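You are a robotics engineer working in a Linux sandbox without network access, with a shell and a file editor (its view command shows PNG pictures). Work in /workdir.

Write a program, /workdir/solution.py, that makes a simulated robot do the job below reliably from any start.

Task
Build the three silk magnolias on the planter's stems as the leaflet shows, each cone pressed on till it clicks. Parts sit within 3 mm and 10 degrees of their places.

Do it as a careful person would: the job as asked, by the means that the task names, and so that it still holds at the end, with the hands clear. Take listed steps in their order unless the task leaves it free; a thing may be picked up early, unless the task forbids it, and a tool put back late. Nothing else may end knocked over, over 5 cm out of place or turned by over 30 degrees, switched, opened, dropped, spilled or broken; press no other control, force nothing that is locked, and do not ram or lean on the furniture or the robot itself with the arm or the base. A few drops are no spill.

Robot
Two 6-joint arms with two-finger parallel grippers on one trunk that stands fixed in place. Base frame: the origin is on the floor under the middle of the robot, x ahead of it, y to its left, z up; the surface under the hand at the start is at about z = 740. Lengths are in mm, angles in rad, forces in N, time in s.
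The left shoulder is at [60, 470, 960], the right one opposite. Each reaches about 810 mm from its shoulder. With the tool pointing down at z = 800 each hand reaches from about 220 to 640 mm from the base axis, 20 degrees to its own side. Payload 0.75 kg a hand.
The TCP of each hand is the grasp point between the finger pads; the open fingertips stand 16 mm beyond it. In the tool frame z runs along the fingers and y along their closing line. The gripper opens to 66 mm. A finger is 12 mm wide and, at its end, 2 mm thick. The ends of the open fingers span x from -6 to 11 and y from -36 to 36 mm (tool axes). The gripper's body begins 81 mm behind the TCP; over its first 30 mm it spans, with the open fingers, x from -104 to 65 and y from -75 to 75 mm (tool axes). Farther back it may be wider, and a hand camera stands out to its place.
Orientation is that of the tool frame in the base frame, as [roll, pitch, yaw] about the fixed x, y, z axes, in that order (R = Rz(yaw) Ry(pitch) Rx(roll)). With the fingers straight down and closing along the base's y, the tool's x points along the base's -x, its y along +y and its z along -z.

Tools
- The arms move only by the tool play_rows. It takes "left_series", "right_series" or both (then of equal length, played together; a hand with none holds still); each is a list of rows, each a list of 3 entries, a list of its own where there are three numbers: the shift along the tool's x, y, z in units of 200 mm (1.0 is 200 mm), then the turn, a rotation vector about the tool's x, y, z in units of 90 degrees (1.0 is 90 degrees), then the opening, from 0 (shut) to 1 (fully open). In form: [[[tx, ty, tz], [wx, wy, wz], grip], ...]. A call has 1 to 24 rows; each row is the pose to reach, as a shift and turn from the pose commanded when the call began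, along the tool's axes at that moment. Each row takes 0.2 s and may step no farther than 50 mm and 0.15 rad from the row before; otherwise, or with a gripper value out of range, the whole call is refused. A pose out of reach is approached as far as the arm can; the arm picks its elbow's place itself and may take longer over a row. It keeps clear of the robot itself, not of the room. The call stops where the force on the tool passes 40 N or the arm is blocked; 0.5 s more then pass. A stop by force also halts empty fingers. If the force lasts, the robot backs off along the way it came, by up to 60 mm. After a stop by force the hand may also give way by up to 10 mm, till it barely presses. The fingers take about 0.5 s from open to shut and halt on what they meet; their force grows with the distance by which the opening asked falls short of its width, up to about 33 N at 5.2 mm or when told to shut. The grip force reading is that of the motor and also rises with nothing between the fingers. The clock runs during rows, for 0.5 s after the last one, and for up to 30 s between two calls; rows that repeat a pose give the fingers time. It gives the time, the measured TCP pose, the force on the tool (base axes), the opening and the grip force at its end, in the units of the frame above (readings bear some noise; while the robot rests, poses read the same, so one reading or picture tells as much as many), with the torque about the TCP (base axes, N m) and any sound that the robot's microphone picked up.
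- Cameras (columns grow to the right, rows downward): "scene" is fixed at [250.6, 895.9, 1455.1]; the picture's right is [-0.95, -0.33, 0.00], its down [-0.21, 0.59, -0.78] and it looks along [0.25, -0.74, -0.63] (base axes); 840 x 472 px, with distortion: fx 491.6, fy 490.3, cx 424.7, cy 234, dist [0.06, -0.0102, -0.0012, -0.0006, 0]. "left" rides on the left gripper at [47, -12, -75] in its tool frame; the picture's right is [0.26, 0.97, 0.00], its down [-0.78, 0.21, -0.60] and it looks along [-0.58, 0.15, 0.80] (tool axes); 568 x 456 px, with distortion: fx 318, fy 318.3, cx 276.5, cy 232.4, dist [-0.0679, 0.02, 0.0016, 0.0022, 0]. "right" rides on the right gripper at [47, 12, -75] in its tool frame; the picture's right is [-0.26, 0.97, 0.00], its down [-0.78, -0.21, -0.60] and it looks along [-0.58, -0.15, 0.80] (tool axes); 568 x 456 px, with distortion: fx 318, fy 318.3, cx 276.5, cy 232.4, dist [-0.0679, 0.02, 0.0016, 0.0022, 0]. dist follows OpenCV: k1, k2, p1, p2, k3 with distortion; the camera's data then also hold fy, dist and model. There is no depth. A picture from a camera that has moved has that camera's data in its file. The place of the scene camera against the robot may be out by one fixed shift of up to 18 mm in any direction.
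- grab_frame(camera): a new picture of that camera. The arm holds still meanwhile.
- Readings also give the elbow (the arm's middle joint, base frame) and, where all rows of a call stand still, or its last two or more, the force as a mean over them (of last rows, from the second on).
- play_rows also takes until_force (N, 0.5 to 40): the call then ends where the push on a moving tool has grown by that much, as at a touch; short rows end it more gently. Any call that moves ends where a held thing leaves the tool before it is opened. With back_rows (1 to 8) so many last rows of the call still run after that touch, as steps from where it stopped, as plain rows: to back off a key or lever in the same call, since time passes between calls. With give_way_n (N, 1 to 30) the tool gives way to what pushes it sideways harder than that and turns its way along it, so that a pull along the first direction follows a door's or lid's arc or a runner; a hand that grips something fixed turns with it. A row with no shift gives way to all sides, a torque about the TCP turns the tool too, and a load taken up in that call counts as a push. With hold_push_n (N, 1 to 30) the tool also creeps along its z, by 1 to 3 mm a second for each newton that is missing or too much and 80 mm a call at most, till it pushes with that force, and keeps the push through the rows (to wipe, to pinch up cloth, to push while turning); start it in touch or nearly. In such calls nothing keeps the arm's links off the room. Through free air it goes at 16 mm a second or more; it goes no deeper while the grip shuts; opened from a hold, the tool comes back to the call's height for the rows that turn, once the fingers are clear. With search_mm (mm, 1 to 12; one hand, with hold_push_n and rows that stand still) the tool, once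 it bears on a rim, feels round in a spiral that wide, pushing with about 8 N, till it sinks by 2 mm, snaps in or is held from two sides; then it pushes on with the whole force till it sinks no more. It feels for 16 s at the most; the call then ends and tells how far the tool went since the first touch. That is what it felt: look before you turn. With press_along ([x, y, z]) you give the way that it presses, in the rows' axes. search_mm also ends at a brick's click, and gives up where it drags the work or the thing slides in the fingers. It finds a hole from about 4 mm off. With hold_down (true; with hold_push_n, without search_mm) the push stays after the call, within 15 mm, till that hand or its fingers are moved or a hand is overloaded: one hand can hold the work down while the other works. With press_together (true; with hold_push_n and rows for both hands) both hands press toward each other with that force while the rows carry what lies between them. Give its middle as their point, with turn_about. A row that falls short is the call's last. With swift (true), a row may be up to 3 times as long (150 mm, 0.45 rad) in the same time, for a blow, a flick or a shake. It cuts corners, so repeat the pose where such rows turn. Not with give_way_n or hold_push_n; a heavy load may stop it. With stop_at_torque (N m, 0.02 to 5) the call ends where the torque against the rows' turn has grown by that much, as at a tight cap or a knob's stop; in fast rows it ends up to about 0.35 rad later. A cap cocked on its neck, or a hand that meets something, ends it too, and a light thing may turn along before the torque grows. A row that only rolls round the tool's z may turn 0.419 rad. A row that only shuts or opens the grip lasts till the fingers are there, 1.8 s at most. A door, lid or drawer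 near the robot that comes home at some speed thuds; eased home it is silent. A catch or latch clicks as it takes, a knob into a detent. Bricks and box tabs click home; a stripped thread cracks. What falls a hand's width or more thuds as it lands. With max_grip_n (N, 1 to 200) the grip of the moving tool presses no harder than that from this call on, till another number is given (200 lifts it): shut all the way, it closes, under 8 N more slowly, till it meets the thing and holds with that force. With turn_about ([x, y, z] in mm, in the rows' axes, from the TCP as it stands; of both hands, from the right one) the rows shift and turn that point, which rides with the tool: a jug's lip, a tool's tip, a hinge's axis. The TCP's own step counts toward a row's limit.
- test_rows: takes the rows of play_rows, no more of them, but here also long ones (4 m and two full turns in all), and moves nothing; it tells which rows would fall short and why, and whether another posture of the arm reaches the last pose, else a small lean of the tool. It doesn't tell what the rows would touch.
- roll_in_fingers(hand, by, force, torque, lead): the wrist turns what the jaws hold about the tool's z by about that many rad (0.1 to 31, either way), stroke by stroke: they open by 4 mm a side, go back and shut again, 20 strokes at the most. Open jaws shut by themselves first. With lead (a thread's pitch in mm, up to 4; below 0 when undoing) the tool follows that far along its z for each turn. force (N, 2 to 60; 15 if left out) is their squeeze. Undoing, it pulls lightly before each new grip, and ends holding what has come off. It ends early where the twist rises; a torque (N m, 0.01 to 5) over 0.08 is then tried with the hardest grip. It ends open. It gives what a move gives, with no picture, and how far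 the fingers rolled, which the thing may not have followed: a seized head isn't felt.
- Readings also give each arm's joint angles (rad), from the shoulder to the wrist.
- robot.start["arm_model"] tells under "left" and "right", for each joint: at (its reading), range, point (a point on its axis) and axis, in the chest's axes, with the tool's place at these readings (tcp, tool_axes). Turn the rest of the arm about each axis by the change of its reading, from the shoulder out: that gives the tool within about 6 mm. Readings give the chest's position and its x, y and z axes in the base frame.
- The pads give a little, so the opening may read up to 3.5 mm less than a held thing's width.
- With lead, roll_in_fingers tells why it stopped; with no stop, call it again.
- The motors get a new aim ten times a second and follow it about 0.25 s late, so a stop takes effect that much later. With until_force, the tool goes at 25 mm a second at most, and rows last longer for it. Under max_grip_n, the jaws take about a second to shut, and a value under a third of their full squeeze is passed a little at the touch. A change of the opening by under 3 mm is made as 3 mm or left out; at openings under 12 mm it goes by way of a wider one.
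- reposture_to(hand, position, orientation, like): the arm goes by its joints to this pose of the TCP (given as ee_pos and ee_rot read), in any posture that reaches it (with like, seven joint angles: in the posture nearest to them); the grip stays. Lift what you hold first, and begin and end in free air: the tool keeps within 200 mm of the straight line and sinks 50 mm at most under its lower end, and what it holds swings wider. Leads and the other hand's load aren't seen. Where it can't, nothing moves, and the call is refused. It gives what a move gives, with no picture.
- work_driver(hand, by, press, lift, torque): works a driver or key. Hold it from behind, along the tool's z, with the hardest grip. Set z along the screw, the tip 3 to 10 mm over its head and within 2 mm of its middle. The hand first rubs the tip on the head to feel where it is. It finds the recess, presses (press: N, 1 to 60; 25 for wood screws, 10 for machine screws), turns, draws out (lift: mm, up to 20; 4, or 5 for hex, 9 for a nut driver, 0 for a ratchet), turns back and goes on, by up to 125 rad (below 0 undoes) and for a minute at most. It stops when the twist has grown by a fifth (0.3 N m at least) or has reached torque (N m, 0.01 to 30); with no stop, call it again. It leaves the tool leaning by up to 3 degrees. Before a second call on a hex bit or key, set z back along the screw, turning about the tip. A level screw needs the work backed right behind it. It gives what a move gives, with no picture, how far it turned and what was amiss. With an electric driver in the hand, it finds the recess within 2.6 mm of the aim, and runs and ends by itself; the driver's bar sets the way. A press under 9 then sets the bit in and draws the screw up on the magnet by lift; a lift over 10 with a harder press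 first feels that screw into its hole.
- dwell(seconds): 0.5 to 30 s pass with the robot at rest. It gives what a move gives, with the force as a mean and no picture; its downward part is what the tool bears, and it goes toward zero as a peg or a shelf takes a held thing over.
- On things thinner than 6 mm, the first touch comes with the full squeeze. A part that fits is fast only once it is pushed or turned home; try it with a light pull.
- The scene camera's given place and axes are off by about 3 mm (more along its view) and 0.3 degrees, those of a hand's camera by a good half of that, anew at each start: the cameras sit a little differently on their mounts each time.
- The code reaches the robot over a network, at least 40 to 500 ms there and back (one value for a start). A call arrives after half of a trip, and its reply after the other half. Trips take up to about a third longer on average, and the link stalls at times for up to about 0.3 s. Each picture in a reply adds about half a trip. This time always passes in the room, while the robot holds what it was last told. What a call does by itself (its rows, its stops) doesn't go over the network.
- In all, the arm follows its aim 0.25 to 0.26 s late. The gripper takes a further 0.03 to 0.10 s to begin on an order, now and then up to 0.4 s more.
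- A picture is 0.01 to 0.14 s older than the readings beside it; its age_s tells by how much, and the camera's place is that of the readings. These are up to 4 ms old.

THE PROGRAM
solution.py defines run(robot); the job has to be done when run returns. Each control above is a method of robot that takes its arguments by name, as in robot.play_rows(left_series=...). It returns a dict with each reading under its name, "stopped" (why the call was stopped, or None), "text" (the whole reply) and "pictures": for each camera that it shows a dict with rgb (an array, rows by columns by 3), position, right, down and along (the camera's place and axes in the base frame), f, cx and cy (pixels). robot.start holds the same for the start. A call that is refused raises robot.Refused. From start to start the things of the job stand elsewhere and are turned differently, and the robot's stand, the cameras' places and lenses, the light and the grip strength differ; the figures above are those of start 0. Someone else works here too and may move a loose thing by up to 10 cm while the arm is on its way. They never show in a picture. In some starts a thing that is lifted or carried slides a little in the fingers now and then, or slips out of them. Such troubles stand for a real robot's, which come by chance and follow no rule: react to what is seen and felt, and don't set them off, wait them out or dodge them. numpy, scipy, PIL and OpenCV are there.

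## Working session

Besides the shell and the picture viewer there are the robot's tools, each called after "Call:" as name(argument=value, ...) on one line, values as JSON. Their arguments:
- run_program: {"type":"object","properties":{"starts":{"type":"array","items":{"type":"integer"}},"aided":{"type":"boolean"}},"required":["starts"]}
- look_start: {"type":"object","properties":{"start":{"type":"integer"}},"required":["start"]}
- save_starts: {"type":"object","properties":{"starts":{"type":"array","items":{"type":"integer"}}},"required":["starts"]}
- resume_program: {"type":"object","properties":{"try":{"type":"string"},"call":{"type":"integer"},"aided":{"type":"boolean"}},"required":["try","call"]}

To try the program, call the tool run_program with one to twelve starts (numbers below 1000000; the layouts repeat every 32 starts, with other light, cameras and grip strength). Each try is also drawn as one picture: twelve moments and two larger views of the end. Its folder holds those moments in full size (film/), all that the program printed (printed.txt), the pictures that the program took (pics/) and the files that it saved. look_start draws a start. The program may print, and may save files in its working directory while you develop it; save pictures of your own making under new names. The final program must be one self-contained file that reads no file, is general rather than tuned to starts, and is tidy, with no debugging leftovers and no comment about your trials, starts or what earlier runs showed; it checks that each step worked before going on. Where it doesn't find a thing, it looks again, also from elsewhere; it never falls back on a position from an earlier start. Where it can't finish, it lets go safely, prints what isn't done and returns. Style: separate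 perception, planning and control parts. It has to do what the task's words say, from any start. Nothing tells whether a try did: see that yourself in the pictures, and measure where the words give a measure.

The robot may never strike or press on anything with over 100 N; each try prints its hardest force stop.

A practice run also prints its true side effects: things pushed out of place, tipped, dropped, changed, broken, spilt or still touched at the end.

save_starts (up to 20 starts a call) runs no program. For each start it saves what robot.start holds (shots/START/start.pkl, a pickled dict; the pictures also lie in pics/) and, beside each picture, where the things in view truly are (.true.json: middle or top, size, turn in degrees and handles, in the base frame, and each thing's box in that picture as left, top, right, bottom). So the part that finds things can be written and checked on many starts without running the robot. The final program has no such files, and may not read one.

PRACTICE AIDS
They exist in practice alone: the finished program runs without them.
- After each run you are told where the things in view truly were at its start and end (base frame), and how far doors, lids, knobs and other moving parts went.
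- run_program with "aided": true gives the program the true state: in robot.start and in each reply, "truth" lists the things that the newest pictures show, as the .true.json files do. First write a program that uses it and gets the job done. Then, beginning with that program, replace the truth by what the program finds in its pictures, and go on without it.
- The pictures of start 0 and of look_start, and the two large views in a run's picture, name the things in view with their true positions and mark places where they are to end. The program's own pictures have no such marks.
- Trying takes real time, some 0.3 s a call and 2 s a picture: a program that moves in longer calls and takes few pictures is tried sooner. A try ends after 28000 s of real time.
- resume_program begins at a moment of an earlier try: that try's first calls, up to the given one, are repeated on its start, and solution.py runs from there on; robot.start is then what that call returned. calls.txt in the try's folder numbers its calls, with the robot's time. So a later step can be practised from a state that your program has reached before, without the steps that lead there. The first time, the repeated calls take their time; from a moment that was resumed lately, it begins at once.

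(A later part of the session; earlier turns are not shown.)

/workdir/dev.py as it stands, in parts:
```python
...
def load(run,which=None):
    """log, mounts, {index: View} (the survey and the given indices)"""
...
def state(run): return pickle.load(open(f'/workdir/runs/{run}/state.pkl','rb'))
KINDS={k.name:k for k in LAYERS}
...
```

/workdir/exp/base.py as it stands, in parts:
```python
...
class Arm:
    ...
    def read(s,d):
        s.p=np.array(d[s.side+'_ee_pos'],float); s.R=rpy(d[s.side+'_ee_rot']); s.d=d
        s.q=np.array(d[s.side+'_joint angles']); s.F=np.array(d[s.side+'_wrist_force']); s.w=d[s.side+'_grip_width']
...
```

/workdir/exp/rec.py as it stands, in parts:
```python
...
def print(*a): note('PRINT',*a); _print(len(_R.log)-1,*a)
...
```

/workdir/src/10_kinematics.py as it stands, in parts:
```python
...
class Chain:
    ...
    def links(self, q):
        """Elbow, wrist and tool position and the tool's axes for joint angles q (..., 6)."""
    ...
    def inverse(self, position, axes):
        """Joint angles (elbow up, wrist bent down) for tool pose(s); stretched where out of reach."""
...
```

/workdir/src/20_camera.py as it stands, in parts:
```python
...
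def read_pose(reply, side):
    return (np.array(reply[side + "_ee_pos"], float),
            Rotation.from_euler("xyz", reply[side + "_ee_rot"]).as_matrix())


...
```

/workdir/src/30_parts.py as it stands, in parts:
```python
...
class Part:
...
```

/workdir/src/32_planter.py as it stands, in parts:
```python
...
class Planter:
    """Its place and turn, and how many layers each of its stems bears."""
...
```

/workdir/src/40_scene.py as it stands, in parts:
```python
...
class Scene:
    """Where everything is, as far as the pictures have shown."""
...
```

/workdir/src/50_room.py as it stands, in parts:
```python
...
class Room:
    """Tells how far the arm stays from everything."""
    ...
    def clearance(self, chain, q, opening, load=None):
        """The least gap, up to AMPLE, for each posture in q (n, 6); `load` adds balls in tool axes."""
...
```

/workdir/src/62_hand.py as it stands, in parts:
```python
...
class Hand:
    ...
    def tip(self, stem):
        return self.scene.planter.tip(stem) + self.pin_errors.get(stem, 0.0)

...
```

```bash
cd /workdir && cat runs/016_start7/notes.txt | cut -c1-170
```

```text
42 60 calibrated 72 [0.14 0.34]
42 60 planter 18 [513.02  30.18   0.42] 1167 0.88 [([518.0, 29.0, 847.0], -156.0, 0)]
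42 60 MOVE cone [461. -98.] right [175.  -5.] -> [ 545. -250.] 5.0
44 71   refind (array([ 0.1, -0.2]), '-0') TRUE d[ 5. -1.  0.] yaw0 tilt92
48 77   grip 14.7 [461.6 -98.  748.2]
50 79   hold (array([0.9, 0.1, 0.5]), '0.0') w 14.7 TRUE d[ 6. -1.  1.] yaw33 tilt92
54 90   lower [1.5 0.5 0.1]
56 93 MOVE leaf pair [ 601. -149.] right [ 5. 25.] -> -1 0.6
58 98   refind (array([-0.2, -0.5]), '0') TRUE d[ 4. -1.  0.] yaw-1 tilt0
63 105   grip 12.9 [ 601.1 -149.3  753.3]
65 107   hold (array([-0.6,  0.2, -0.4]), '-0.1') w 12.9 TRUE d[ 5. -2. -0.] yaw-1 tilt1
67 111   hold (array([-0. ,  0. , -0.1]), '-0.1') w 12.9 TRUE d[ 6. -1.  0.] yaw-0 tilt1
69 113   pin [-0.8  0.2]
75 120   sink [-0.6 -1.  -7.2] elbow 1.35
75 120   entered [-0.6 -1.  -7.2] pinerr [-0.48  0.29  0.  ]
76 123   lower [-0.1  0.1 -0.2]
79 125   turn 0 spin 0 (0.79) colour 1 (0.91) TRUE d[ 5. -1.  0.] yaw-0 tilt0
81 132 MOVE leaf pair [580. 245.] left [105.  35.] -> 1 1.5
83 136   refind (array([ 0.4, -0.1]), '0') TRUE d[ 6. -1.  0.] yaw0 tilt0
89 144   grip 12.3 [580.1 244.5 752.3]
91 146   hold (array([ 0.3,  0.3, -0.9]), '0.3') w 12.3 TRUE d[ 6. -1.  0.] yaw-1 tilt0
94 156   hold (array([-0.1,  0. ,  0.2]), '-0.3') w 12.3 TRUE d[ 6. -1.  0.] yaw0 tilt0
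101 163   pin [-1.2 -1. ]
103 164   pin [0. 0.]
104 166   sink [-0.5  0.1 -7. ] elbow 0.73
104 166   entered [-0.5  0.1 -7. ] pinerr [-0.76 -0.99  0.  ]
105 169   lower [-0.1 -0.2 -0.7]
108 170   turn 0 spin 0 (0.61) colour -1 (0.97) TRUE d[ 6. -1.  1.] yaw-0 tilt0
110 178 MOVE leaf pair [ 669. -240.] right [10. 35.] -> 0 2.0
112 181   refind (array([-0.7, -0.3]), '0') TRUE d[ 5. -2.  0.] yaw0 tilt0
116 187   grip 12.7 [ 667.1 -240.7  752.4]
118 189   hold (array([-0.1,  0.2, -0.2]), '0.1') w 12.7 TRUE d[ 5. -1.  0.] yaw-1 tilt0
121 197   hold (array([-0.1,  0.1, -0.2]), '-0.3') w 12.3 TRUE d[ 6. -1.  0.] yaw-6 tilt0
125 201   pin [-0.4  0.4]
126 203   sink [ 1.5  1.1 -2.3] elbow 0.72
127 204   sink [  0.5   0.2 -12.8] elbow 0.72
127 204   entered [  0.5   0.2 -12.8] pinerr [-0.18  0.07  0.  ]
128 207   lower [0.6 0.4 0.5]
131 209   turn 0 spin 0 (0.68) colour -6 (0.86) TRUE d[ 4. -2. -0.] yaw-8 tilt0
133 217 MOVE wide petal ring [315. 452.] left [185.  25.] -> -1 0.4
135 220   refind (array([0. , 0.3]), '0') TRUE d[ 9. -1.  5.] yaw-0 tilt0
138 225   grip 12.9 [316.  452.4 752.9]
140 227   hold (array([-1.2,  0.2, -0.1]), '0.2') w 12.9 TRUE d[9. 0. 5.] yaw-1 tilt0
143 234   hold (array([-0.4,  0.2,  0. ]), '-0.4') w 12.3 TRUE d[5. 1. 6.] yaw-8 tilt1
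146 237   pin [ 0.2 -0. ]
147 239   sink [-0.5  0.6 -7.3] elbow 1.11
147 239   entered [-0.5  0.6 -7.3] pinerr [-0.29 -0.45  0.  ]
148 241   lower [ 0.  -0.1 -0.2]
151 243   turn 0 spin 0 (0.51) colour -0 (0.69) TRUE d[4. 1. 6.] yaw-2 tilt2
152 245 MOVE wide petal ring [671. 434.] left [345.  35.] -> 1 1.5
155 254   refind (array([-0.2, -1.4]), '0') TRUE d[9. 0. 5.] yaw-0 tilt0
161 262   grip 12.3 [671.  433.4 752.8]
163 264   hold (array([-0.6,  0.4, -0.2]), '-0.1') w 12.3 TRUE d[ 9. -0.  5.] yaw-1 tilt0
166 271   hold (array([-0.3,  0. ,  0. ]), '0.0') w 12.2 TRUE d[8. 0. 6.] yaw-4 tilt0
173 278   pin [0.4 0.2]
174 280   sink [-1.   0.5 -3.2] elbow 0.73
175 282   sink [ -0.5   0.3 -11. ] elbow 0.72
175 282   entered [ -0.5   0.3 -11. ] pinerr [-0.54 -1.    0.  ]
176 284   lower [ 0.8 -0.6 -1. ]
179 285   turn 0 spin 0 (0.38) colour 1 (0.62) TRUE d[7. 1. 6.] yaw-0 tilt0
180 288 MOVE pink wide petal ring [374. 309.] left [150.  25.] -> 0 0.4
182 294   refind (array([-0.3,  0.3]), '0') TRUE d[ 8. -2.  5.] yaw-0 tilt0
186 300   grip 12.2 [373.6 309.3 753.5]
188 302   hold (array([-0.6,  0.1,  0. ]), '0.1') w 12.2 TRUE d[ 8. -2.  5.] yaw-0 tilt0
191 309   hold (array([-0.3,  0.1,  0.5]), '0.1') w 12.2 TRUE d[6. 2. 6.] yaw-1 tilt0
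198 316   pin [-1.8 -0.2]
204 321   pin [-1.2 -0.2]
206 322   pin [-0.8  0.4]
212 330   sink [ 1.2 -1.4 -2.6] elbow 0.72
213 331   sink [  0.7  -0.9 -12.8] elbow 0.71
213 331   entered [  0.7  -0.9 -12.8] pinerr [-1.07 -0.41  0.  ]
214 334   lower [-0.2  0.2 -0.1]
217 335   turn 0 spin 0 (0.66) colour 1 (0.68) TRUE d[6. 1. 5.] yaw-0 tilt0
219 342 MOVE narrow petal ring [ 458. -341.] right [185.  25.] -> -1 0.4
221 345   refind (array([0.4, 0.4]), '-1') TRUE d[ 2. -1. 10.] yaw0 tilt0
224 350   grip 12.9 [ 459.7 -339.9  752.5]
226 352   hold (array([-0.4,  0.2, -0.2]), '-0.1') w 12.9 TRUE d[ 1. -1.  9.] yaw-0 tilt0
229 359   hold (array([-0.3,  0. ,  0.5]), '-0.3') w 12.7 TRUE d[ 7. -0. 10.] yaw-6 tilt0
232 362   pin [ 0.4 -0.6]
233 364   sink [-0.4 -0.8 -9. ] elbow 1.39
233 364   entered [-0.4 -0.8 -9. ] pinerr [-0.43 -0.02  0.  ]
234 366   lower [ 0.6 -0.1 -0.5]
237 367   turn 1 spin 1 (0.69) colour 0 (0.54) TRUE d[ 7. -0. 10.] yaw3 tilt0
239 374 MOVE narrow petal ring [300.  96.] left [225.  35.] -> 1 1.6
241 377   refind (array([-0.8, -0.9]), '0') TRUE d[ 6. -1. 10.] yaw-1 tilt0
245 383   grip 12.3 [299.6  94.5 752.6]
247 385   hold (array([0. , 0.3, 0.4]), '0.0') w 12.3 TRUE d[ 6. -1. 10.] yaw-1 tilt0
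250 392   hold (array([-0.2, -0.1,  0.3]), '0.1') w 12.3 TRUE d[ 7. -2. 11.] yaw-1 tilt0
255 397   pin [0. 0.]
256 399   sink [-0.4  0.4 -4.8] elbow 0.69
256 399   entered [-0.4  0.4 -4.8] pinerr [-0.55 -1.17  0.  ]
257 401   lower [-0.   0.2 -0.9]
260 402   turn 0 spin 0 (0.51) colour 2 (0.53) TRUE d[ 7. -1. 11.] yaw-1 tilt1
262 409 MOVE pink narrow petal ring [ 333. -129.] right [160.  35.] -> 0 1.5
264 412   refind (array([0.3, 0.1]), '0') TRUE d[ 3. -0. 10.] yaw-1 tilt0
267 417   grip 12.1 [ 333.2 -129.6  753.2]
269 419   hold (array([-0.3,  0.2, -1. ]), '0.5') w 12.1 TRUE d[ 2.  0. 10.] yaw0 tilt0
272 427   hold (array([-0.5, -0.1,  0.5]), '-0.1') w 12.1 TRUE d[ 6.  0. 10.] yaw-1 tilt0
279 434   pin [-0.2  0.2]
280 436   sink [ -0.3  -0.4 -13.6] elbow 0.66
280 436   entered [ -0.3  -0.4 -13.6] pinerr [-0.6  -0.03  0.  ]
281 438   lower [ 0.3  0.  -0.1]
284 439   turn 1 spin 1 (0.58) colour -1 (0.61) TRUE d[ 5. -0. 10.] yaw-0 tilt0
286 446 MOVE stamen ring [297. 201.] left [130.  25.] -> -1 0.4
288 449   refind (array([-0.1,  0.2]), '0') TRUE d[ 6. -0.  0.] yaw156 tilt0
291 454   grip 21.4 [297.6 202.  750.8]
293 456   hold (array([-0.6,  0.4, -0.5]), '-0.1') w 21.4 TRUE d[ 7. -0. -1.] yaw155 tilt0
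296 464   hold (array([-0. , -0. , -0.1]), '0.3') w 21.4 TRUE d[ 5. -0. -0.] yaw155 tilt0
303 471   pin [0.2 0.8]
306 475   sink [ 0.2  0.9 -4.2] elbow 1.15
307 476   sink [  0.2   0.8 -11.3] elbow 1.14
307 476   entered [  0.2   0.8 -11.3] pinerr [-1.13 -0.87  0.  ]
308 478   lower [0.  0.8 0.5]
311 481 MOVE stamen ring [271.   8.] left [250.  35.] -> 1 2.6
314 489   refind (array([-1.2, -1. ]), '0') TRUE d[7. 1. 0.] yaw25 tilt0
317 494   grip 22.8 [269.2   6.7 751.7]
319 496   hold (array([ 0.8,  0.3, -0.5]), '0.4') w 22.8 TRUE d[6. 1. 0.] yaw25 tilt0
322 503   hold (array([ 0.1, -0.1, -0.2]), '0.3') w 22.8 TRUE d[ 6. -1. -1.] yaw25 tilt0
329 510   pin [-1.   0.2]
335 516   pin [-1.6  1. ]
337 517   pin [-0.6  1. ]
343 524   sink [ 2.7 -0.8 -1. ] elbow 0.70
344 526   sink [ 1.3 -0.6 -9. ] elbow 0.70
344 526   entered [ 1.3 -0.6 -9. ] pinerr [-0.6  -1.44  0.  ]
347 531   lower [ 0.3  0.1 -0.1]
351 540 MOVE stamen ring [ 375. -240.] right [200.  35.] -> 0 1.3
353 542   refind (array([0.4, 0.6]), '0') TRUE d[ 3. -2.  0.] yaw-173 tilt0
357 548   grip 21.3 [ 375.1 -239.3  750.9]
359 550   hold (array([-1.2,  0.2, -1.3]), '1.0') w 21.3 TRUE d[ 4. -1. -1.] yaw175 tilt2
362 558   hold (array([-0.7,  0.1,  0.9]), '0.7') w 21.3 TRUE d[ 6. -1. -1.] yaw176 tilt1
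369 565   pin [ 0.2 -0.6]
372 569   sink [ 0.1  0.6 -9.5] elbow 0.60
372 569   entered [ 0.1  0.6 -9.5] pinerr [-0.59 -1.53  0.  ]
373 571   lower [-0.   0.6  0.7]
376 574 MOVE cone [ 460. -248.] right [  0. -40.] -> -1 2.9
379 584   pinS [-0.4  0.6]
381 589   refind (array([-0. ,  0.8]), '-1') TRUE d[ 4. -1.  0.] yaw-1 tilt92
384 594   grip 14.6 [ 460.5 -248.6  750.5]
386 596   hold (array([0.1, 0.1, 0.1]), '-0.2') w 14.6 TRUE d[ 4. -1. -0.] yaw34 tilt92
388 601   hold (array([ 0.1, -0. ,  0.1]), '-0.1') w 14.6 TRUE d[ 5. -1.  0.] yaw-157 tilt1
390 605   sink [ 0.1 -0.8 -7.8] elbow 1.08
390 605   entered [ 0.1 -0.8 -7.8] pinerr [-0.87  0.57  0.  ]
391 606   push -8.0 [396.8 -19.6 914.5] [-4.0, -11.9, 9.4]
392 607   push -12.0 [396.8 -19.5 914.4] [-1.1, -1.6, 13.1]
393 609 EVENT None snap
393 609   push -16.0 [396.9 -19.1 913.4] [2.0, 3.3, 16.6]
394 610   push 0.0 [396.8 -19.2 913.6] [-1.1, -4.1, 3.3]
396 612 MOVE cone [ 466. -161.] right [ 15. -40.] -> [380.  80.] 14.9
398 619   refind (array([0.6, 0.5]), '-1') TRUE d[ 4. -2.  0.] yaw-2 tilt92
401 624   grip 12.9 [ 467.3 -160.7  750.9]
403 626   hold (array([-1.1, -0.2, -0.6]), '-0.0') w 12.9 TRUE d[8. 4. 1.] yaw127 tilt71
403 626 PRINT a pose is out of the right arm's reach
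406 634   lower [ 0.3 -0.4  0.6]
408 637 MOVE cone [ 547. -249.] right [190.  15.] -> [ 350. -115.] 18.3
410 642   refind (array([-0.2,  3. ]), '-2') TRUE d[ 4. -2. -1.] yaw86 tilt92
415 649   grip 13.9 [ 546.9 -246.8  748.5]
417 651   hold (array([-0.1,  0.2, -0. ]), '-0.0') w 13.9 TRUE d[ 3. -1. -0.] yaw90 tilt89
420 661 EVENT None pop
421 662 EVENT stopped in row 3 (right hand): the force on the tool passed its limit at 40 N (the readings are from after the stop); the commanded pose is now the measured
421 662 PRINT the right arm was stopped: stopped in row 3 (right hand): the force on the tool passed its limit at 40 N (the readings are from after the stop); the command
426 671   lower [-0.2  0.1 -0.2]
428 674 MOVE cone [ 365. -190.] right [  0. -35.] -> [335. -85.] 24.2
430 677   refind (array([-5.7,  0. ]), '-4') TRUE d[ 3.  0. -1.] yaw86 tilt92
430 677 PRINT the cone or its neighbours lie otherwise than planned
430 677 MOVE cone [ 360. -190.] right [  0. -35.] -> [335. -85.] 24.2
432 680   refind (array([ 0. , -0.2]), '-2') TRUE d[ 3.  1. -1.] yaw88 tilt92
435 684   grip 13.5 [ 361.  -190.3  749.8]
437 686   hold (array([-0.1,  0.4, -0.1]), '-0.0') w 13.5 TRUE d[ 4.  0. -1.] yaw93 tilt89
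441 699   lower [ 0.4 -0.2  0.2]
444 707 MOVE cone [335. -85.] left [  0. -35.] -> 1 7.0
446 711   pinS [-0.5 -0.1]
449 719   refind (array([-0.8, -0.1]), '2') TRUE d[ 6. -1. -1.] yaw85 tilt92
455 727   grip 13.7 [334.7 -86.6 750.5]
457 729   hold (array([-0.3,  0.1, -0.2]), '0.0') w 13.7 TRUE d[ 6. -1. -1.] yaw87 tilt91
460 738   hold (array([0.2, 0. , 0.1]), '-0.2') w 13.7 TRUE d[ 6. -0. -2.] yaw-133 tilt1
463 743   sink [-0.2  0.4 -5.7] elbow 1.11
463 743   entered [-0.2  0.4 -5.7] pinerr [-1.07 -1.57  0.  ]
464 744 EVENT None snap
464 744   push -8.0 [624.8  82.6 914.4] [-5.4, 3.5, 11.9]
465 745   push 0.0 [625.   81.9 914.8] [-12.3, 5.8, 8.1]
468 752 MOVE cone [ 515. -205.] right [  0. -40.] -> 0 2.8
470 756   pinS [0.  1.5]
472 760   refind (array([0.5, 1. ]), '-3') TRUE d[ 5. -2. -1.] yaw86 tilt92
476 766   grip 13.7 [ 515.6 -203.1  750.4]
478 768   hold (array([-1.2,  0.2, -0.7]), '-0.0') w 13.8 TRUE d[ 5. -1. -0.] yaw88 tilt92
481 775   hold (array([0.1, 0.3, 0. ]), '0.0') w 13.7 TRUE d[ 5. -1. -1.] yaw-146 tilt3
488 784   sink [ 0.1 -0.  -6.7] elbow 1.18
488 784   entered [ 0.1 -0.  -6.7] pinerr [-0.58 -0.02  0.  ]
489 785   push -8.0 [512.2  29.8 960.3] [0.1, -0.3, 11.7]
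490 786   push -12.0 [512.4  29.7 960. ] [-0.1, -1.1, 15.0]
491 788 EVENT None snap
491 788   push -16.0 [512.4  29.4 959. ] [-5.3, -5.3, 16.6]
492 789   push 0.0 [512.3  29.8 959.1] [1.4, -1.2, 8.0]
495 796 END
```

```bash
cd /workdir && cat src/10_kinematics.py src/30_parts.py
```

```text
# =============================================================================
# Geometry and kinematics
# =============================================================================

UP = np.array([0.0, 0.0, 1.0])
TABLE = 740.0
WORK_LOW, WORK_HIGH = (230.0, -520.0), (850.0, 620.0)     # the corners of the table area in reach
SIDES = ("left", "right")
SHOULDER = {"left": np.array([60.0, 470.0, 960.0]), "right": np.array([60.0, -470.0, 960.0])}
UPPER_ARM = np.array([59.55, 0.0, 300.0])
FOREARM = 300.0
HAND = 199.7
# The joint ranges that plans may use: inside the stops, and off the stretched elbow and wrist.
JOINT_LOW = np.array([-2.0, -1.6, 0.42, -2.7, 0.22, -2.95])
JOINT_HIGH = np.array([2.0, 1.2, 2.75, 2.7, 2.08, 2.95])
# The ranges that no command may leave.
STOP_LOW = np.array([-3.03, -1.8, 0.28, -3.03, 0.05, -3.03])
STOP_HIGH = np.array([3.03, 1.215, 3.08, 3.03, 2.18, 3.03])
deg = np.radians


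def unit(v):
    return v / np.linalg.norm(v, axis=-1, keepdims=True)


def wrap(angle, period=2 * np.pi):
    return (angle + period / 2) % period - period / 2


def heading(angle):
    """The level unit vector(s) that point along this angle."""
    angle = np.asarray(angle, float)
    return np.stack([np.cos(angle), np.sin(angle), np.zeros_like(angle)], -1)


def bearing(v):
    return np.arctan2(v[..., 1], v[..., 0])


def rot_z(angle):
    c, s = np.cos(angle), np.sin(angle)
    out = np.zeros(np.shape(angle) + (3, 3))
    out[..., 0, 0], out[..., 0, 1], out[..., 1, 0], out[..., 1, 1], out[..., 2, 2] = c, -s, s, c, 1
    return out


def rot_y(angle):
    c, s = np.cos(angle), np.sin(angle)
    out = np.zeros(np.shape(angle) + (3, 3))
    out[..., 0, 0], out[..., 0, 2], out[..., 2, 0], out[..., 2, 2], out[..., 1, 1] = c, s, -s, c, 1
    return out


def rot_vec(v):
    return Rotation.from_rotvec(v).as_matrix()


def log_rot(matrix):
    return Rotation.from_matrix(matrix).as_rotvec()


def turn(matrix, v):
    """Applies rotation(s) to vector(s)."""
    return np.einsum("...ij,...j->...i", matrix, v)


def hand_axes(azimuth, tilt):
    """Tool axes with a level closing line, the camera on the `azimuth` side and the fingers
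    swung from straight down toward that side by `tilt` (so the camera is on top if tilt > 0)."""
    return rot_z(azimuth) @ rot_y(-np.asarray(tilt, float)) @ np.diag([1.0, -1.0, -1.0])


def joint_margin(q):
    """How far q lies inside the usable joint ranges (negative outside or out of reach)."""
    return np.minimum(q - JOINT_LOW, JOINT_HIGH - q).min(-1)


class Chain:
    """The links of an arm whose shoulder has the given place and axes."""

    def __init__(self, shoulder, frame=np.eye(3)):
        self.shoulder, self.frame = shoulder, frame

    def links(self, q):
        """Elbow, wrist and tool position and the tool's axes for joint angles q (..., 6)."""
        q = np.asarray(q, float)
        axes = self.frame @ rot_z(q[..., 0]) @ rot_y(q[..., 1])
        elbow = self.shoulder + axes @ UPPER_ARM
        axes = axes @ rot_y(q[..., 2])
        wrist = elbow + FOREARM * axes[..., 2]
        axes = axes @ rot_z(q[..., 3]) @ rot_y(q[..., 4]) @ rot_z(q[..., 5])
        return elbow, wrist, wrist + HAND * axes[..., 2], axes

    def forward(self, q):
        return self.links(q)[2:]

    def inverse(self, position, axes):
        """Joint angles (elbow up, wrist bent down) for tool pose(s); stretched where out of reach."""
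        wrist = (position - HAND * axes[..., 2] - self.shoulder) @ self.frame
        upper = np.linalg.norm(UPPER_ARM)
        lean = np.arctan2(UPPER_ARM[0], UPPER_ARM[2])
        cosine = ((wrist ** 2).sum(-1) - upper ** 2 - FOREARM ** 2) / (2 * upper * FOREARM)
        bend = np.arccos(np.clip(cosine, -1, 1))
        waist = bearing(wrist)
        shoulder = (np.arctan2(np.hypot(wrist[..., 0], wrist[..., 1]), wrist[..., 2]) - lean
                    - np.arctan2(FOREARM * np.sin(bend), upper + FOREARM * np.cos(bend)))
        elbow = bend + lean
        rest = np.swapaxes(self.frame @ rot_z(waist) @ rot_y(shoulder + elbow), -1, -2) @ axes
        return np.stack([waist, shoulder, elbow, np.arctan2(rest[..., 1, 2], rest[..., 0, 2]),
                         np.arccos(np.clip(rest[..., 2, 2], -1, 1)),
                         np.arctan2(rest[..., 2, 1], -rest[..., 2, 0])], -1)

    def jacobian(self, q, point):
        """How a point that rides with the tool moves with each joint (3 x 6, mm per rad)."""
        elbow, wrist, _, axes = self.links(q)
        waist = self.frame @ rot_z(q[0])
        forearm = waist @ rot_y(q[1] + q[2])
        pivots = np.array([self.shoulder, self.shoulder, elbow, wrist, wrist, wrist])
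        hinges = np.array([waist[:, 2], waist[:, 1], waist[:, 1], forearm[:, 2],
                           (forearm @ rot_z(q[3]))[:, 1], axes[:, 2]])
        return np.cross(hinges, point - pivots).T

    def gravity_load(self, q):
        """The rough torque of the arm's own weight about each joint (N m)."""
        elbow, wrist, _, axes = self.links(q)
        masses = ((0.8, (self.shoulder + elbow) / 2, 2), (0.75, (elbow + wrist) / 2, 3),
                  (0.8, wrist + axes @ [-10.0, 0.0, 90.0], 6))
        load = np.zeros(6)
        for mass, centre, joints in masses:
            load[:joints] -= 9.81e-3 * mass * self.jacobian(q, centre)[2, :joints]
        return load


# =============================================================================
# Perception: the parts
# =============================================================================

@dataclass(frozen=True)
class Kind:
    name: str
    radius: float       # of the whole part, seen from above
    height: float       # of the whole part as it lies on the table
    hub: float          # the length of its hub, which is what it adds to a stem
    width: float        # between the fingers
    tips: float         # how high over the table the fingertips stay when they take it
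    lobes: int          # its leaves or petals
    notch: float = 0.0  # the radius between two lobes
    brim: float = 0.0   # the height of the lobes' outline


LEAF = Kind("leaf pair", 59.0, 12.0, 12.0, 13.0, 4.5, 2, 12.0, 5.0)
WIDE = Kind("wide petal ring", 55.0, 23.0, 12.0, 13.0, 4.5, 6, 44.0, 20.0)
NARROW = Kind("narrow petal ring", 41.0, 32.0, 12.0, 13.0, 4.5, 6, 31.0, 25.0)
STAMEN = Kind("stamen ring", 12.0, 10.0, 10.0, 22.0, 2.0, 0)
CONE = Kind("cone", 13.0, 16.0, 24.0, 15.5, 1.5, 0)
LAYERS = (LEAF, WIDE, NARROW, STAMEN, CONE)
HOLE_RADIUS = 3.6
CONE_BODY = lathe([(8.0, 0), (7.9, 12), (7.2, 16), (6.0, 19), (4.25, 21.5), (2.6, 23.2), (0.7, 24)])
CONE_REST = deg(92)         # a cone's lean from upright as it lies


@dataclass(eq=False)
class Part:
    kind: Kind
    pink: bool
    origin: np.ndarray      # the lower mouth of its hole
    axes: np.ndarray        # z runs up its hole, x to the tip of a leaf or petal
    relays: int = 0         # how often it has been laid elsewhere
    mishaps: list = field(default_factory=list)     # the moves that have failed on it

    @classmethod
    def lying(cls, kind, pink, middle, yaw):
        if kind is not CONE:
            return cls(kind, pink, np.array([*middle[:2], TABLE]), rot_z(yaw))
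        axes = rot_z(yaw) @ rot_y(CONE_REST)
        return cls(kind, pink, np.array([*middle[:2], TABLE + 8]) - 12 * axes[:, 2], axes)

    @property
    def middle(self):
        return self.origin + self.axes[:, 2] * self.kind.hub / 2

    @property
    def yaw(self):
        return bearing(self.axes[:, 2 if self.kind is CONE else 0])

    @property
    def sort(self):
        return self.kind, self.pink

    def __str__(self):
        return ("pink " if self.pink else "") + self.kind.name


@dataclass(eq=False)
class Hole:
    """The hole in a part's hub, as one picture shows it."""
    view: View
    pixel: np.ndarray
    kind: Kind
    pink: bool

    @property
    def place(self):
        return self.view.camera.at_height(self.pixel, TABLE + self.kind.hub)


def fit_hole(view, centre):
    """The middle of a lying hub's hole near `centre`, or None."""
    scale = view.scale(centre)
    fit = fit_outlines([view], lambda v: [Outline(centre + circle(32) * v[2] + [v[0], v[1], 0], darkness)],
                       [0, 0, HOLE_RADIUS], [3, 3, 1], (max(2.5, 1.5 * scale), 2, 1.5), 2.0)
    if fit.share < (0.7 if scale < 1.5 else 0.4) or fit.tried < 18 or not 2.7 < fit.values[2] < 4.4:
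        return None
    return centre + [*fit.values[:2], 0]


def find_hole_centres(view, low=WORK_LOW, high=WORK_HIGH, rise=11.5):
    """The middles of the round dark holes that a picture shows between two corners of the table."""
    grid = level_grid(low, high, 1.0, TABLE + rise)
    light = cv2.GaussianBlur(view.tints(grid)[0], (5, 5), 0.7)
    ring = np.min([np.roll(light, step, (0, 1)) for step in np.round(circle(12)[:, :2] * 5.1).astype(int)], 0)
    depth = np.nan_to_num(ring - light)
    peaks = grid[(depth > 0.4) & (depth == ndimage.maximum_filter(depth, 7))]
    centres = [fit_hole(view, peak) for peak in peaks[good_sight(view.camera.origin, peaks)]]
    return [centre for centre in centres if centre is not None]


def name_hub(view, centre):
    """Tells from the colours round a hole which part it belongs to: (kind, is it pink) or None."""
    def share(test, radius, rise):
        tints = view.tints(centre + circle(48) * radius + UP * rise)
        seen = np.isfinite(tints[0])
        return test(tints)[seen].mean() if seen.sum() >= 14 else np.nan

    if share(is_yellow, 5.5, 0) > 0.7:
        return (STAMEN, False) if share(is_yellow, 22, -10) < 0.3 else None
    if not share(lambda t: (t[1] < 0.13) & (t[2] < -0.24), 5.1, 0) > 0.6:
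        return None
    for test, pink in ((is_pink, True), (is_cream, False)):
        if share(test, 22, -5) > 0.75:
            wide, narrow = share(test, 45, 2), share(test, 45, 20)
            if wide > 0.8:
                return (WIDE, pink) if share(test, 64, 8) < 0.5 else None
            return (NARROW, pink) if narrow < 0.3 and wide < 0.6 else None
    leafy = 0.08 < share(is_green, 38, -6) < 0.5 and share(is_wood, 22, -12) > 0.25
    return (LEAF, False) if leafy else None


def find_holes(view):
    """All hub holes that a picture shows on the table."""
    named = [(view.camera.project(centre), name_hub(view, centre)) for centre in find_hole_centres(view)]
    return [Hole(view, pixel, *name) for pixel, name in named if name]


def find_turn(views, part):
    """How far the lobes that the pictures show are turned about the part's z from its x,
    and how well they match the outline (1 at best)."""
    kind = part.kind
    angles = np.arange(360) * np.pi / 180
    radii = np.linspace(max(kind.notch - 2, 24), kind.radius + 2, 12)[:, None]
    points = part.origin + (radii[..., None] * heading(angles) + UP * kind.brim) @ part.axes.T
    test = is_leaf if kind is LEAF else is_pink if part.pink else is_cream
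    votes = np.array([np.where(np.isfinite(tints[0]), 2.0 * test(tints) - 1, 0)
                      for tints in (view.tints(points) for view in views)])
    across = wrap(angles, 2 * np.pi / kind.lobes) / min(np.pi / kind.lobes, deg(25 if kind is LEAF else 30))
    edge = kind.notch + (kind.radius - kind.notch) * np.sqrt(np.maximum(1 - across ** 2, 0))
    pattern = np.tanh((edge - radii) / 2)
    match = np.fft.irfft(np.fft.rfft(votes.sum(0)) * np.conj(np.fft.rfft(pattern))).sum(0)
    match = ndimage.gaussian_filter1d(match, 1.5, mode="wrap")
    return wrap(angles[np.argmax(match)], 2 * np.pi / kind.lobes), match.max() / max(abs(votes).sum(), 1200)


def find_green_spots(view):
    """Where a picture shows something green of a cone's size on the bare table."""
    grid = level_grid(WORK_LOW, WORK_HIGH, 1.5, TABLE + 8)
    labels, _ = ndimage.label(ndimage.binary_opening(is_green(view.tints(grid)), iterations=2))
    spots = []
    for k, box in enumerate(ndimage.find_objects(labels)):
        cells = grid[box][labels[box] == k + 1]
        middle = cells.mean(0)
        around = view.tints(middle + circle(24) * 19)
        if (80 < len(cells) < 290 and np.linalg.norm(cells - middle, axis=1).max() < 19
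                and good_sight(view.camera.origin, middle)
                and is_wood(around).mean() > 0.45 and is_green(around).mean() < 0.1):
            spots.append(middle)
    return spots


def fit_cone(views, middle):
    """The lying cone near `middle`, or None."""
    def model(values):
        cone = Part.lying(CONE, False, values, values[2])
        return [Outline(cone.origin + CONE_BODY @ cone.axes.T, greenness)]

    reach = max(5, 3.5 * max(view.scale(middle) for view in views))
    fits = [fit_outlines(views, model, [*middle[:2], yaw], [3, 3, 0.6], (reach, reach, reach / 2, 3), 2.0, 3.0)
            for yaw in np.arange(4) * np.pi / 4]
    best = max(fits, key=lambda fit: fit.found)
    fits = [fit_outlines(views, model, best.values + [0, 0, flip], [3, 3, 0.6], (reach, reach / 2, 3, 2), 2.0, 3.0)
            for flip in (0.0, np.pi)]
    best = max(fits, key=lambda fit: fit.found)
    return Part.lying(CONE, False, best.values, best.values[2]) if best.share > 0.45 and best.found > 15 else None


def clusters(items, keys, gate):
    """Sorts items into groups whose keys lie close together."""
    if len(items) < 2:
        return [[item] for item in items]
    labels = fclusterdata(keys, gate, "distance", method="average")
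    return [[item for item, own in zip(items, labels) if own == label] for label in np.unique(labels)]


def group_holes(holes, gate):
    """Sorts sightings into groups that seem to show the same part."""
    return clusters(holes, [[*hole.place[:2], 1000 * LAYERS.index(hole.kind), 1000 * hole.pink] for hole in holes], gate)


class Sightings:
    """What a series of pictures shows of the parts that lie on the table."""

    def __init__(self, views=()):
        self.views, self.unasked, self.holes, self.spots = [], [], [], []
        for view in views:
            self.add(view)

    def add(self, view):
        self.views.append(view)
        self.unasked.append(view)
        self.holes.extend(find_holes(view))
        self.spots.extend((view, view.camera.project(spot)) for spot in find_green_spots(view))

    def unconfirmed(self, parts):
        """Where pictures not asked about before seem to show a part other than the given ones."""
        places = [hole.place for hole in self.holes if hole.view in self.unasked]
        places += [view.camera.at_height(pixel, TABLE + 8) for view, pixel in self.spots if view in self.unasked]
        self.unasked = []
        return [place for place in places
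                if all(np.linalg.norm((place - part.middle)[:2]) > max(part.kind.radius, 15) for part in parts)]

    def parts(self):
        """The parts on which two or more pictures agree, the surest first."""
        found = []
        for group in group_holes(self.holes, 6):
            part = Part.lying(group[0].kind, group[0].pink, np.median([hole.place for hole in group], 0), 0.0)
            if part.kind.lobes:
                part.axes = rot_z(find_turn([hole.view for hole in group], part)[0])
            found.append((len(group), part))
        spots = [(view, view.camera.at_height(pixel, TABLE + 8)) for view, pixel in self.spots]
        for group in clusters(spots, [place for _, place in spots], 8):
            if len(group) > 1:
                views, places = zip(*group)
                found.append((len(group), fit_cone(views, np.mean(places, 0))))
        return [part for count, part in sorted(found, key=lambda pair: -pair[0]) if count > 1 and part]


def refind(view, part):
    """A lying part as a close picture shows it, or None if it isn't at its place."""
    if part.kind is CONE:
        return fit_cone([view], part.middle)
    for centre in find_hole_centres(view, part.middle - 13, part.middle + 13, part.kind.hub):
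        if np.linalg.norm((centre - part.middle)[:2]) < 6:
            found = Part.lying(part.kind, part.pink, centre, part.yaw)
            twist, match = find_turn([view], found) if part.kind.lobes else (0.0, 0.0)
            return Part.lying(part.kind, part.pink, centre, part.yaw + twist) if match > 0.35 else found
    return None


def is_gone(view, part):
    """Whether a picture shows the bare table at a part's place."""
    return is_wood(view.tints(part.middle + circle(12) * 5)).mean() > 0.9


# =============================================================================
# Perception: a part between the fingers
# =============================================================================

PAD = np.array([0.0, 0.0, 10.0])        # the point between the pads that is set on a part's axis


@dataclass
class Hold:
    """How a part sits in the hand: its origin and axes in the tool's axes."""
    part: Part
    origin: np.ndarray
    axes: np.ndarray

    @classmethod
    def of(cls, part, position, axes):
        inward = np.swapaxes(axes, -1, -2)
        return cls(part, turn(inward, part.origin - position), inward @ part.axes)

    def hand_pose(self, origin, axes):
        """The tool pose that gives the part this pose."""
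        tool = axes @ np.swapaxes(self.axes, -1, -2)
        return origin - turn(tool, self.origin), tool

    def part_at(self, position, axes):
        return Part(self.part.kind, self.part.pink, position + axes @ self.origin, axes @ self.axes)

    def centred(self):
        """The hold once the closing fingers have pushed the part to their middle, and a cone into line."""
        lengthwise = unit(self.axes[:, 2] * [1, 0, 1])
        axes = rot_vec(np.cross(self.axes[:, 2], lengthwise)) @ self.axes
        middle = (self.origin + self.axes[:, 2] * self.part.kind.hub / 2) * [1, 0, 1]
        return Hold(self.part, middle - axes[:, 2] * self.part.kind.hub / 2, axes)

    def slid(self, shift, pitch):
        """The hold after the part has shifted, and has swung about the closing line."""
        return Hold(self.part, PAD + shift + rot_y(pitch) @ (self.origin - PAD), rot_y(pitch) @ self.axes)

    def balls(self):
        """Balls (x, y, z, radius) in tool axes that cover the part."""
        kind = self.part.kind
        rim = circle(2 if kind is LEAF else 10) * max(kind.radius - 14, 0) + UP * (kind.brim or kind.hub / 2)
        points = np.concatenate([rim, rim * [0.5, 0.5, 0.6]])
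        return np.c_[self.origin + points @ self.axes.T, np.full(len(points), 16.0)]


def held_outlines(part):
    """The edges of a part that show while it is between the fingers."""
    if part.kind is CONE:
        return [Outline(part.origin + CONE_BODY @ part.axes.T)]

    def rim(radius, height):
        return part.origin + lathe([(radius, height)], 32) @ part.axes.T

    def through(height):
        def shown(view, points):
            eye, points = ((p - part.origin) @ part.axes for p in (view.camera.origin, points))
            crossing = eye + (points - eye) * (height - eye[2]) / (points[:, 2:] - eye[2])
            return np.hypot(crossing[:, 0], crossing[:, 1]) < HOLE_RADIUS
        return shown

    top, bottom = part.kind.hub, 1.0
    return [Outline(rim(9.05 if part.kind is STAMEN else 7.05, top)),
            Outline(rim(HOLE_RADIUS, top), None, through(bottom)),
            Outline(rim(HOLE_RADIUS, bottom), None, through(top))]


def fit_hold(view, hold):
    """How a part sits in the fingers now, or None if the picture doesn't show it there."""
    away = unit((PAD - view.mount.place) * [1, 0, 1])
    ways = np.array([np.cross([0, 1, 0], away), [0, 1, 0], away])

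    def slid(values):
        return hold.slid(values[:3] @ ways, values[3])

    def fit(up, depth, pitch):
        return fit_outlines([view], lambda values: held_outlines(slid(values).part_at(*view.hand)),
                            [up, 0, depth, pitch], leeway, (5, 3, 2, 2), 2.0, 3.0)

    if hold.part.kind is CONE:      # its outline tells little of its distance and swing
        good, fair, leeway, depths, pitches = 0.6, 0.35, [1.5, 0.5, 0.1, 0.01], [0], [0]
    else:
        good, fair, leeway, depths, pitches = 0.7, 0.5, [1.5, 0.7, 1.5, 0.05], [-4, 0, 4], [-0.15, 0, 0.15]
    best = fit(0, 0, 0)
    if best.share < good:
        best = max([best, *(fit(*guess) for guess in product((-5, -2.5, 0, 2.5, 5), depths, pitches))],
                   key=lambda f: f.found * (1 - 0.01 * np.linalg.norm(f.values * [1, 1, 1, 30])))
    return slid(best.values) if best.share > fair else None


def lobe_edges(view, part):
    """The edges that run outward on a part's lobes, by radius and degree."""
    kind = part.kind
    radii = np.linspace(16, kind.radius + 2, 24)[:, None, None]
    tints = view.tints(part.origin + (radii * circle(360) + UP * kind.brim * (radii / kind.radius) ** 2) @ part.axes.T)
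    edges = np.tanh(np.linalg.norm(np.roll(tints, 1, 2) - np.roll(tints, -1, 2), axis=0) / 0.15)
    seen = ndimage.minimum_filter(np.isfinite(edges), (3, 15), mode=("nearest", "wrap"))
    edges = np.nan_to_num(edges)
    return seen * (edges - ndimage.uniform_filter1d(edges, 15, mode="wrap"))


def find_spin(before, after, part):
    """How far a part has spun on its pin between two pictures, and how well they then match."""
    first, second = lobe_edges(before, part), lobe_edges(after, part)
    match = np.fft.irfft(np.fft.rfft(second) * np.conj(np.fft.rfft(first))).sum(0)
    match /= np.sqrt((first ** 2).sum() * (second ** 2).sum()) + 1e-9
    steps = np.arange(-45, 46)
    return deg(steps[np.argmax(match[steps])]), match[steps].max()


def find_release_turn(before, after, part):
    """How far the pictures show a part turned after it was let go on its pin."""
    spin, match = find_spin(before, after, part)
    return spin if match > 0.35 else find_turn([after], part)[0]
```

```bash
cd /workdir && cat src/40_scene.py; sed -n 1,62p src/32_planter.py; ls runs/016_start7/film | head -20; sed -n 417,424p runs/016_start7/calls.txt | cut -c1-200
```

```text
# =============================================================================
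# Perception: the whole scene
# =============================================================================

class Ground:
    """Where the table is bare, and how high whatever else there is may stand."""

    STEP = 5.0
    CLUTTER = 25.0      # the height granted to unknown things
    SLOPE = 2.5         # of the leaflet, which leans back from its lower edge

    def __init__(self):
        self.grid = level_grid(WORK_LOW, WORK_HIGH, self.STEP, TABLE)
        self.wood = np.zeros(self.grid.shape[:2], bool)
        self.known = self.wood.copy()
        self.unseen = np.ones(self.wood.shape)      # how much a place wants another look
        self._derive()

    def add_view(self, view, planter):
        tints, eye = view.tints(self.grid), view.camera.origin
        self.wood |= ndimage.binary_opening(is_wood(tints) & (unit(eye - self.grid)[..., 2] > 0.45), np.ones((4, 4)))
        self.unseen[np.isfinite(tints[0]) & good_sight(eye, self.grid) & planter.shows(eye, self.grid)] *= 0.35
        self._derive()

    def doubt(self, place, radius, weight):
        """Asks for another look round a place."""
        near = np.linalg.norm((self.grid - place)[..., :2], axis=-1) < radius
        self.unseen[near] = np.maximum(self.unseen[near], weight)

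    def wanted_points(self):
        """Points all over the table, and how much each wants another look."""
        on_table = (ndimage.distance_transform_edt(~self.wood) * self.STEP < 55) & (self.height < TABLE + 100)
        weights = cv2.blur(self.unseen * np.where(on_table, 1.0, 0.02), (5, 5))
        return self.grid[2::5, 2::5].reshape(-1, 3), weights[2::5, 2::5].ravel()

    def add_blocks(self, blocks):
        """Notes that the table is hidden by known things only round these blocks."""
        self.known |= nearest_block(self.grid, blocks) < 15
        self._derive()

    def _derive(self):
        foreign = ndimage.binary_opening(np.pad(~(self.wood | self.known), 3, "edge"), np.ones((3, 3)))
        foreign = foreign[3:-3, 3:-3]
        self.level = ~foreign & ndimage.binary_fill_holes(ndimage.binary_closing(self.wood, np.ones((3, 3))))
        flanked = (self.wood.cumsum(1) > 0) & (self.wood[:, ::-1].cumsum(1)[:, ::-1] > 0)
        behind = foreign & (flanked | ~self.wood.any(1, keepdims=True)) & (self.grid[..., 0] > 640)
        behind[-1] = True
        labels, _ = ndimage.label(ndimage.binary_opening(np.pad(behind, 6, "edge"), np.ones((7, 7)))[6:-6, 6:-6])
        leaflet = np.isin(labels, labels[-1][labels[-1] > 0])
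        rise = self.SLOPE * self.STEP * np.cumsum(leaflet, axis=0)
        self.height = TABLE + ndimage.maximum_filter(np.maximum(self.CLUTTER * foreign, rise), 3)

    def cells(self, points):
        index = np.round((points[..., :2] - WORK_LOW) / self.STEP).astype(int)
        return tuple(np.moveaxis(np.clip(index, 0, np.array(self.wood.shape) - 1), -1, 0))


def block_distance(x, y, block):
    """Level distances to an upright block with round corners, which is given as
    (x, y, yaw, half length, half width, corner radius, top)."""
    at_x, at_y, yaw, length, width, radius, _ = map(float, block)
    dx, dy, c, s = x - at_x, y - at_y, float(np.cos(yaw)), float(np.sin(yaw))
    along, across = np.maximum(abs(dx * c + dy * s) - length, 0), np.maximum(abs(dy * c - dx * s) - width, 0)
    return np.sqrt(along ** 2 + across ** 2) - radius


def nearest_block(points, blocks):
    """Level distances from points to the nearest of some blocks."""
    x, y = (points[..., k].astype(np.float32) for k in range(2))
    return np.min([block_distance(x, y, block) for block in blocks], axis=0)


def part_block(part):
    radius = {LEAF: 16.5, CONE: 8.0}.get(part.kind, part.kind.radius)
    top = part.middle[2] + 12 if part.kind is CONE else part.origin[2] + part.kind.height
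    return (*part.middle[:2], part.yaw, part.kind.radius - radius, 0.0, radius, top)


def box_block(pose):
    return (*pose, *Planter.BOX[:2], 0.0, TABLE + Planter.BOX[2])


def planter_blocks(planter, without_stem=None):
    blocks = [box_block(planter.pose)]
    for stem in STEMS:
        if stem:
            bend = planter.collar(stem) - 22 * stem * planter.axes[:, 0]
            blocks.append((*bend[:2], planter.pose[2], 22.0, 0.0, 4.0, TABLE + 95))
        if stem != without_stem:
            blocks.append((*planter.tip(stem)[:2], 0.0, 0.0, 0.0, 8.0, planter.tip(stem)[2]))
            blocks.extend(part_block(part) for part in planter.parts(stem))
    return blocks


@dataclass
class Scene:
    """Where everything is, as far as the pictures have shown."""
    planter: Planter = None
    loose: list = field(default_factory=list)       # the parts that lie about
    ground: Ground = field(default_factory=Ground)

    def blocks(self, without_part=None, without_stem=None):
        return ([part_block(part) for part in self.loose if part is not without_part]
                + (planter_blocks(self.planter, without_stem) if self.planter else []))

    def missing(self):
        """How many parts of each sort are still wanted and not known to lie anywhere."""
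        return (Counter(part.sort for stem in STEMS for part in self.planter.wanted(stem))
                - Counter(part.sort for part in self.loose))

    def forget(self, part):
        self.loose.remove(part)
        self.ground.doubt(part.middle, 130, 10.0)

    def forget_gone(self, view, but=None):
        """Forgets the parts at whose places a picture shows the bare table."""
        for part in list(self.loose):
            if part is not but and good_sight(view.camera.origin, part.middle) and is_gone(view, part):
                self.forget(part)

    def note_parts(self, seen):
        """Brings the list of loose parts up to date with the parts that have just been seen."""
        def distance(a, b):
            return np.linalg.norm(a.middle - b.middle)

        for part in seen:
            twins = [old for old in self.loose if distance(old, part) < 12]
            stale = [old for old in self.loose if old.sort == part.sort and distance(old, part) < 130
                     and all(distance(old, other) >= 12 for other in seen)]
            if twins:
                if twins[0].sort == part.sort:
                    twins[0].origin, twins[0].axes = part.origin, part.axes
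            elif self.missing()[part.sort]:
                self.loose.append(part)
            elif stale:
                self.loose[self.loose.index(min(stale, key=lambda old: distance(old, part)))] = part
        self.ground.add_blocks(self.blocks())


# =============================================================================
# Perception: the planter
# =============================================================================

STEMS = (-1, 1, 0)      # in the order they are served: the tall middle flower would be in the way


@dataclass
class Planter:
    """Its place and turn, and how many layers each of its stems bears."""
    pose: np.ndarray        # x, y, yaw
    layers: dict = field(default_factory=lambda: dict.fromkeys(STEMS, 0))
    confirmed: bool = False     # measured afresh since the last part went on

    BOX = (140.0, 42.5, 57.0)       # half length, half width, height
    SOIL = (131.9, 34.35, 56.2)
    PIN_LENGTH = 55.0

    @property
    def axes(self):
        return rot_z(self.pose[2])

    @property
    def foot(self):
        return np.array([*self.pose[:2], TABLE])

    def collar(self, stem):
        return self.foot + self.axes @ [124.0 * stem, 0.0, 115.0 if stem else 160.0]

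    def tip(self, stem):
        return self.collar(stem) + UP * self.PIN_LENGTH

    def place(self, stem, kind):
        """The part of this kind on this stem, as the leaflet shows it: the middle flower is the pink
        one, and the tips of the leaves and petals point along the planter."""
        seat = self.collar(stem) + UP * sum(below.hub for below in LAYERS[:LAYERS.index(kind)])
        return Part(kind, stem == 0 and kind in (WIDE, NARROW), seat, self.axes)

    def parts(self, stem):
        return [self.place(stem, kind) for kind in LAYERS[:self.layers[stem]]]

    def wanted(self, stem):
        return [self.place(stem, kind) for kind in LAYERS[self.layers[stem]:]]

    def shows(self, eye, points):
        """Which points the box and the flowers leave in view from `eye`."""
        share = np.maximum(TABLE + self.SOIL[2] - points[..., 2:], 0) / (eye[..., 2:] - points[..., 2:])
        at_rim = (points + share * (eye - points) - self.foot) @ self.axes
        clear = (share[..., 0] < 1e-3) | (abs(at_rim[..., :2]) > np.add(self.BOX[:2], 8)).any(-1)
        for stem in STEMS:
            if self.layers[stem]:
                clear &= np.linalg.norm(np.cross(unit(points - eye), self.collar(stem) + UP * 25 - eye), axis=-1) > 55
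        return clear

    def fit(self, views):
        """Fits the pose to the edges of the soil."""
        def model(pose):
            planter = Planter(pose, self.layers)
            corners = np.array([[1, 1, 1], [1, -1, 1], [-1, -1, 1], [-1, 1, 1]]) * self.SOIL
            return [Outline(planter.foot + corners @ planter.axes.T, darkness,
00_0s.png
01_36s.png
02_60s.png
03_104s.png
04_132s.png
05_195s.png
06_245s.png
07_342s.png
08_425s.png
09_589s.png
10_692s.png
11_796s.png
417 650.8 s grab_frame
418 656.4 s play_rows
419 658.9 s play_rows
420 660.7 s play_rows
421 661.7 s play_rows
422 663.1 s play_rows
423 664.3 s reposture_to
424 667.4 s play_rows
```

```bash
cd /workdir && export OMP_NUM_THREADS=1 && cat > t.py <<'E'
exec(open('dev.py').read())
run='016_start7'
L,M,V=load(run,[417,410,403])
S,H=state(run)
print(sorted(S)[-8:])
st=S[408]; sc=Scene(Planter(*st['planter']),[Part(KINDS[k],p,o,a) for k,p,o,a in st['loose']])
ch=M['right'].chain
for i in range(417,427):
    n,k,d=L[i]
    if n=='grab_frame': continue
    q=M['right'].nominal.inverse(*read_pose(d,'right'))+M['right'].offsets
    e,w,p,a=ch.links(q)
    print(i,n,len(k.get('right_series',[])),'q',q,'tcp',p,'w',w,'e',e,'F',d['right_wrist_force'],'clear',Room(sc).clearance(ch,q[None],14), d.get('heard'))
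    print('   x',a[:,0],'z',a[:,2], 'stem in tool',(sc.planter.tip(-1)-p)@a)
print(sc.planter.tip(-1),sc.planter.layers)
E
python3 t.py; ls runs/016_start7/pics | wc -l
```

```text
[351, 376, 396, 408, 428, 430, 444, 468]
418 play_rows 24 q [ 0.88  0.42  1.54 -0.22  1.15 -1.47] tcp [ 381.71 -137.17  899.02] w [ 346.45 -117.53 1094.6 ] e [ 170.66 -331.75 1209.51] F [8.0, 9.7, -1.5] clear [30.] None
   x [ 0.74 -0.64  0.2 ] z [ 0.18 -0.1  -0.98] stem in tool [ -58.65 -101.07  -18.99]
419 play_rows 9 q [ 0.99  0.5   1.74 -0.33  0.81 -1.76] tcp [ 347.46 -114.06  814.66] w [ 295.34 -107.38 1007.32] e [ 166.45 -303.75 1193.94] F [1.5, 1.2, 4.7] clear [4.66] None
   x [ 0.95 -0.16  0.26] z [ 0.26 -0.03 -0.96] stem in tool [  59.7  -101.81  -81.4 ]
420 play_rows 6 q [ 1.02  0.54  1.74 -0.38  0.69 -1.68] tcp [346.66 -93.14 799.1 ] w [ 286.32 -100.64  989.32] e [ 166.94 -293.23 1185.93] F [-11.6, -12.0, 32.4] clear [-6.86] pop
   x [ 0.94 -0.18  0.29] z [ 0.3   0.04 -0.95] stem in tool [ 69.49 -89.54 -86.82]
421 play_rows 12 q [ 1.02  0.54  1.74 -0.38  0.68 -1.65] tcp [345.56 -88.7  799.72] w [284.43 -99.2  989.55] e [ 165.99 -292.62 1185.91] F [-0.6, -1.4, 1.9] clear [-8.02] None
   x [ 0.94 -0.2   0.29] z [ 0.31  0.05 -0.95] stem in tool [ 69.51 -88.04 -84.61]
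422 play_rows 4 q [ 1.02  0.5   1.73 -0.37  0.72 -1.68] tcp [347.96 -87.34 821.04] w [ 284.58  -98.59 1010.08] e [ 160.99 -300.66 1194.18] F [-0.2, 0.0, -8.0] clear [-9.55] None
   x [ 0.93 -0.19  0.3 ] z [ 0.32  0.06 -0.95] stem in tool [ 62.53 -83.98 -63.96]
423 reposture_to 0 q [ 1.02  0.5   1.73 -0.37  0.72 -1.68] tcp [347.46 -87.85 820.63] w [ 284.49  -98.98 1009.82] e [ 160.99 -300.78 1194.27] F [3.5, 5.7, -4.4] clear [-8.94] None
   x [ 0.93 -0.19  0.3 ] z [ 0.32  0.06 -0.95] stem in tool [ 62.88 -84.56 -64.38]
424 play_rows 12 q [ 0.6   0.65  1.47 -0.24  0.84 -2.22] tcp [ 513.26 -202.66  814.27] w [ 460.92 -195.94 1006.87] e [ 248.48 -339.71 1162.44] F [-10.3, -6.3, 1.2] clear [30.] None
   x [ 0.95 -0.17  0.26] z [ 0.26 -0.03 -0.96] stem in tool [-113.97 -160.31 -128.15]
425 play_rows 6 q [ 0.6   0.73  1.49 -0.26  0.74 -2.2 ] tcp [ 512.42 -203.37  769.01] w [ 460.08 -197.05  961.63] e [ 261.86 -330.88 1142.73] F [2.0, 0.5, 3.1] clear [4.46] None
   x [ 0.95 -0.17  0.26] z [ 0.26 -0.03 -0.96] stem in tool [-100.34 -162.78 -171.25]
426 play_rows 5 q [ 0.59  0.76  1.48 -0.26  0.72 -2.19] tcp [ 511.91 -204.25  758.  ] w [ 460.71 -197.18  950.9 ] e [ 265.51 -328.7  1136.9 ] F [-7.7, -6.0, 5.2] clear [-6.47] None
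   x [ 0.95 -0.17  0.26] z [ 0.26 -0.04 -0.97] stem in tool [ -97.98 -163.07 -182.02]
[399.94 -20.72 910.  ] {-1: 5, 1: 4, 0: 4}
232
```

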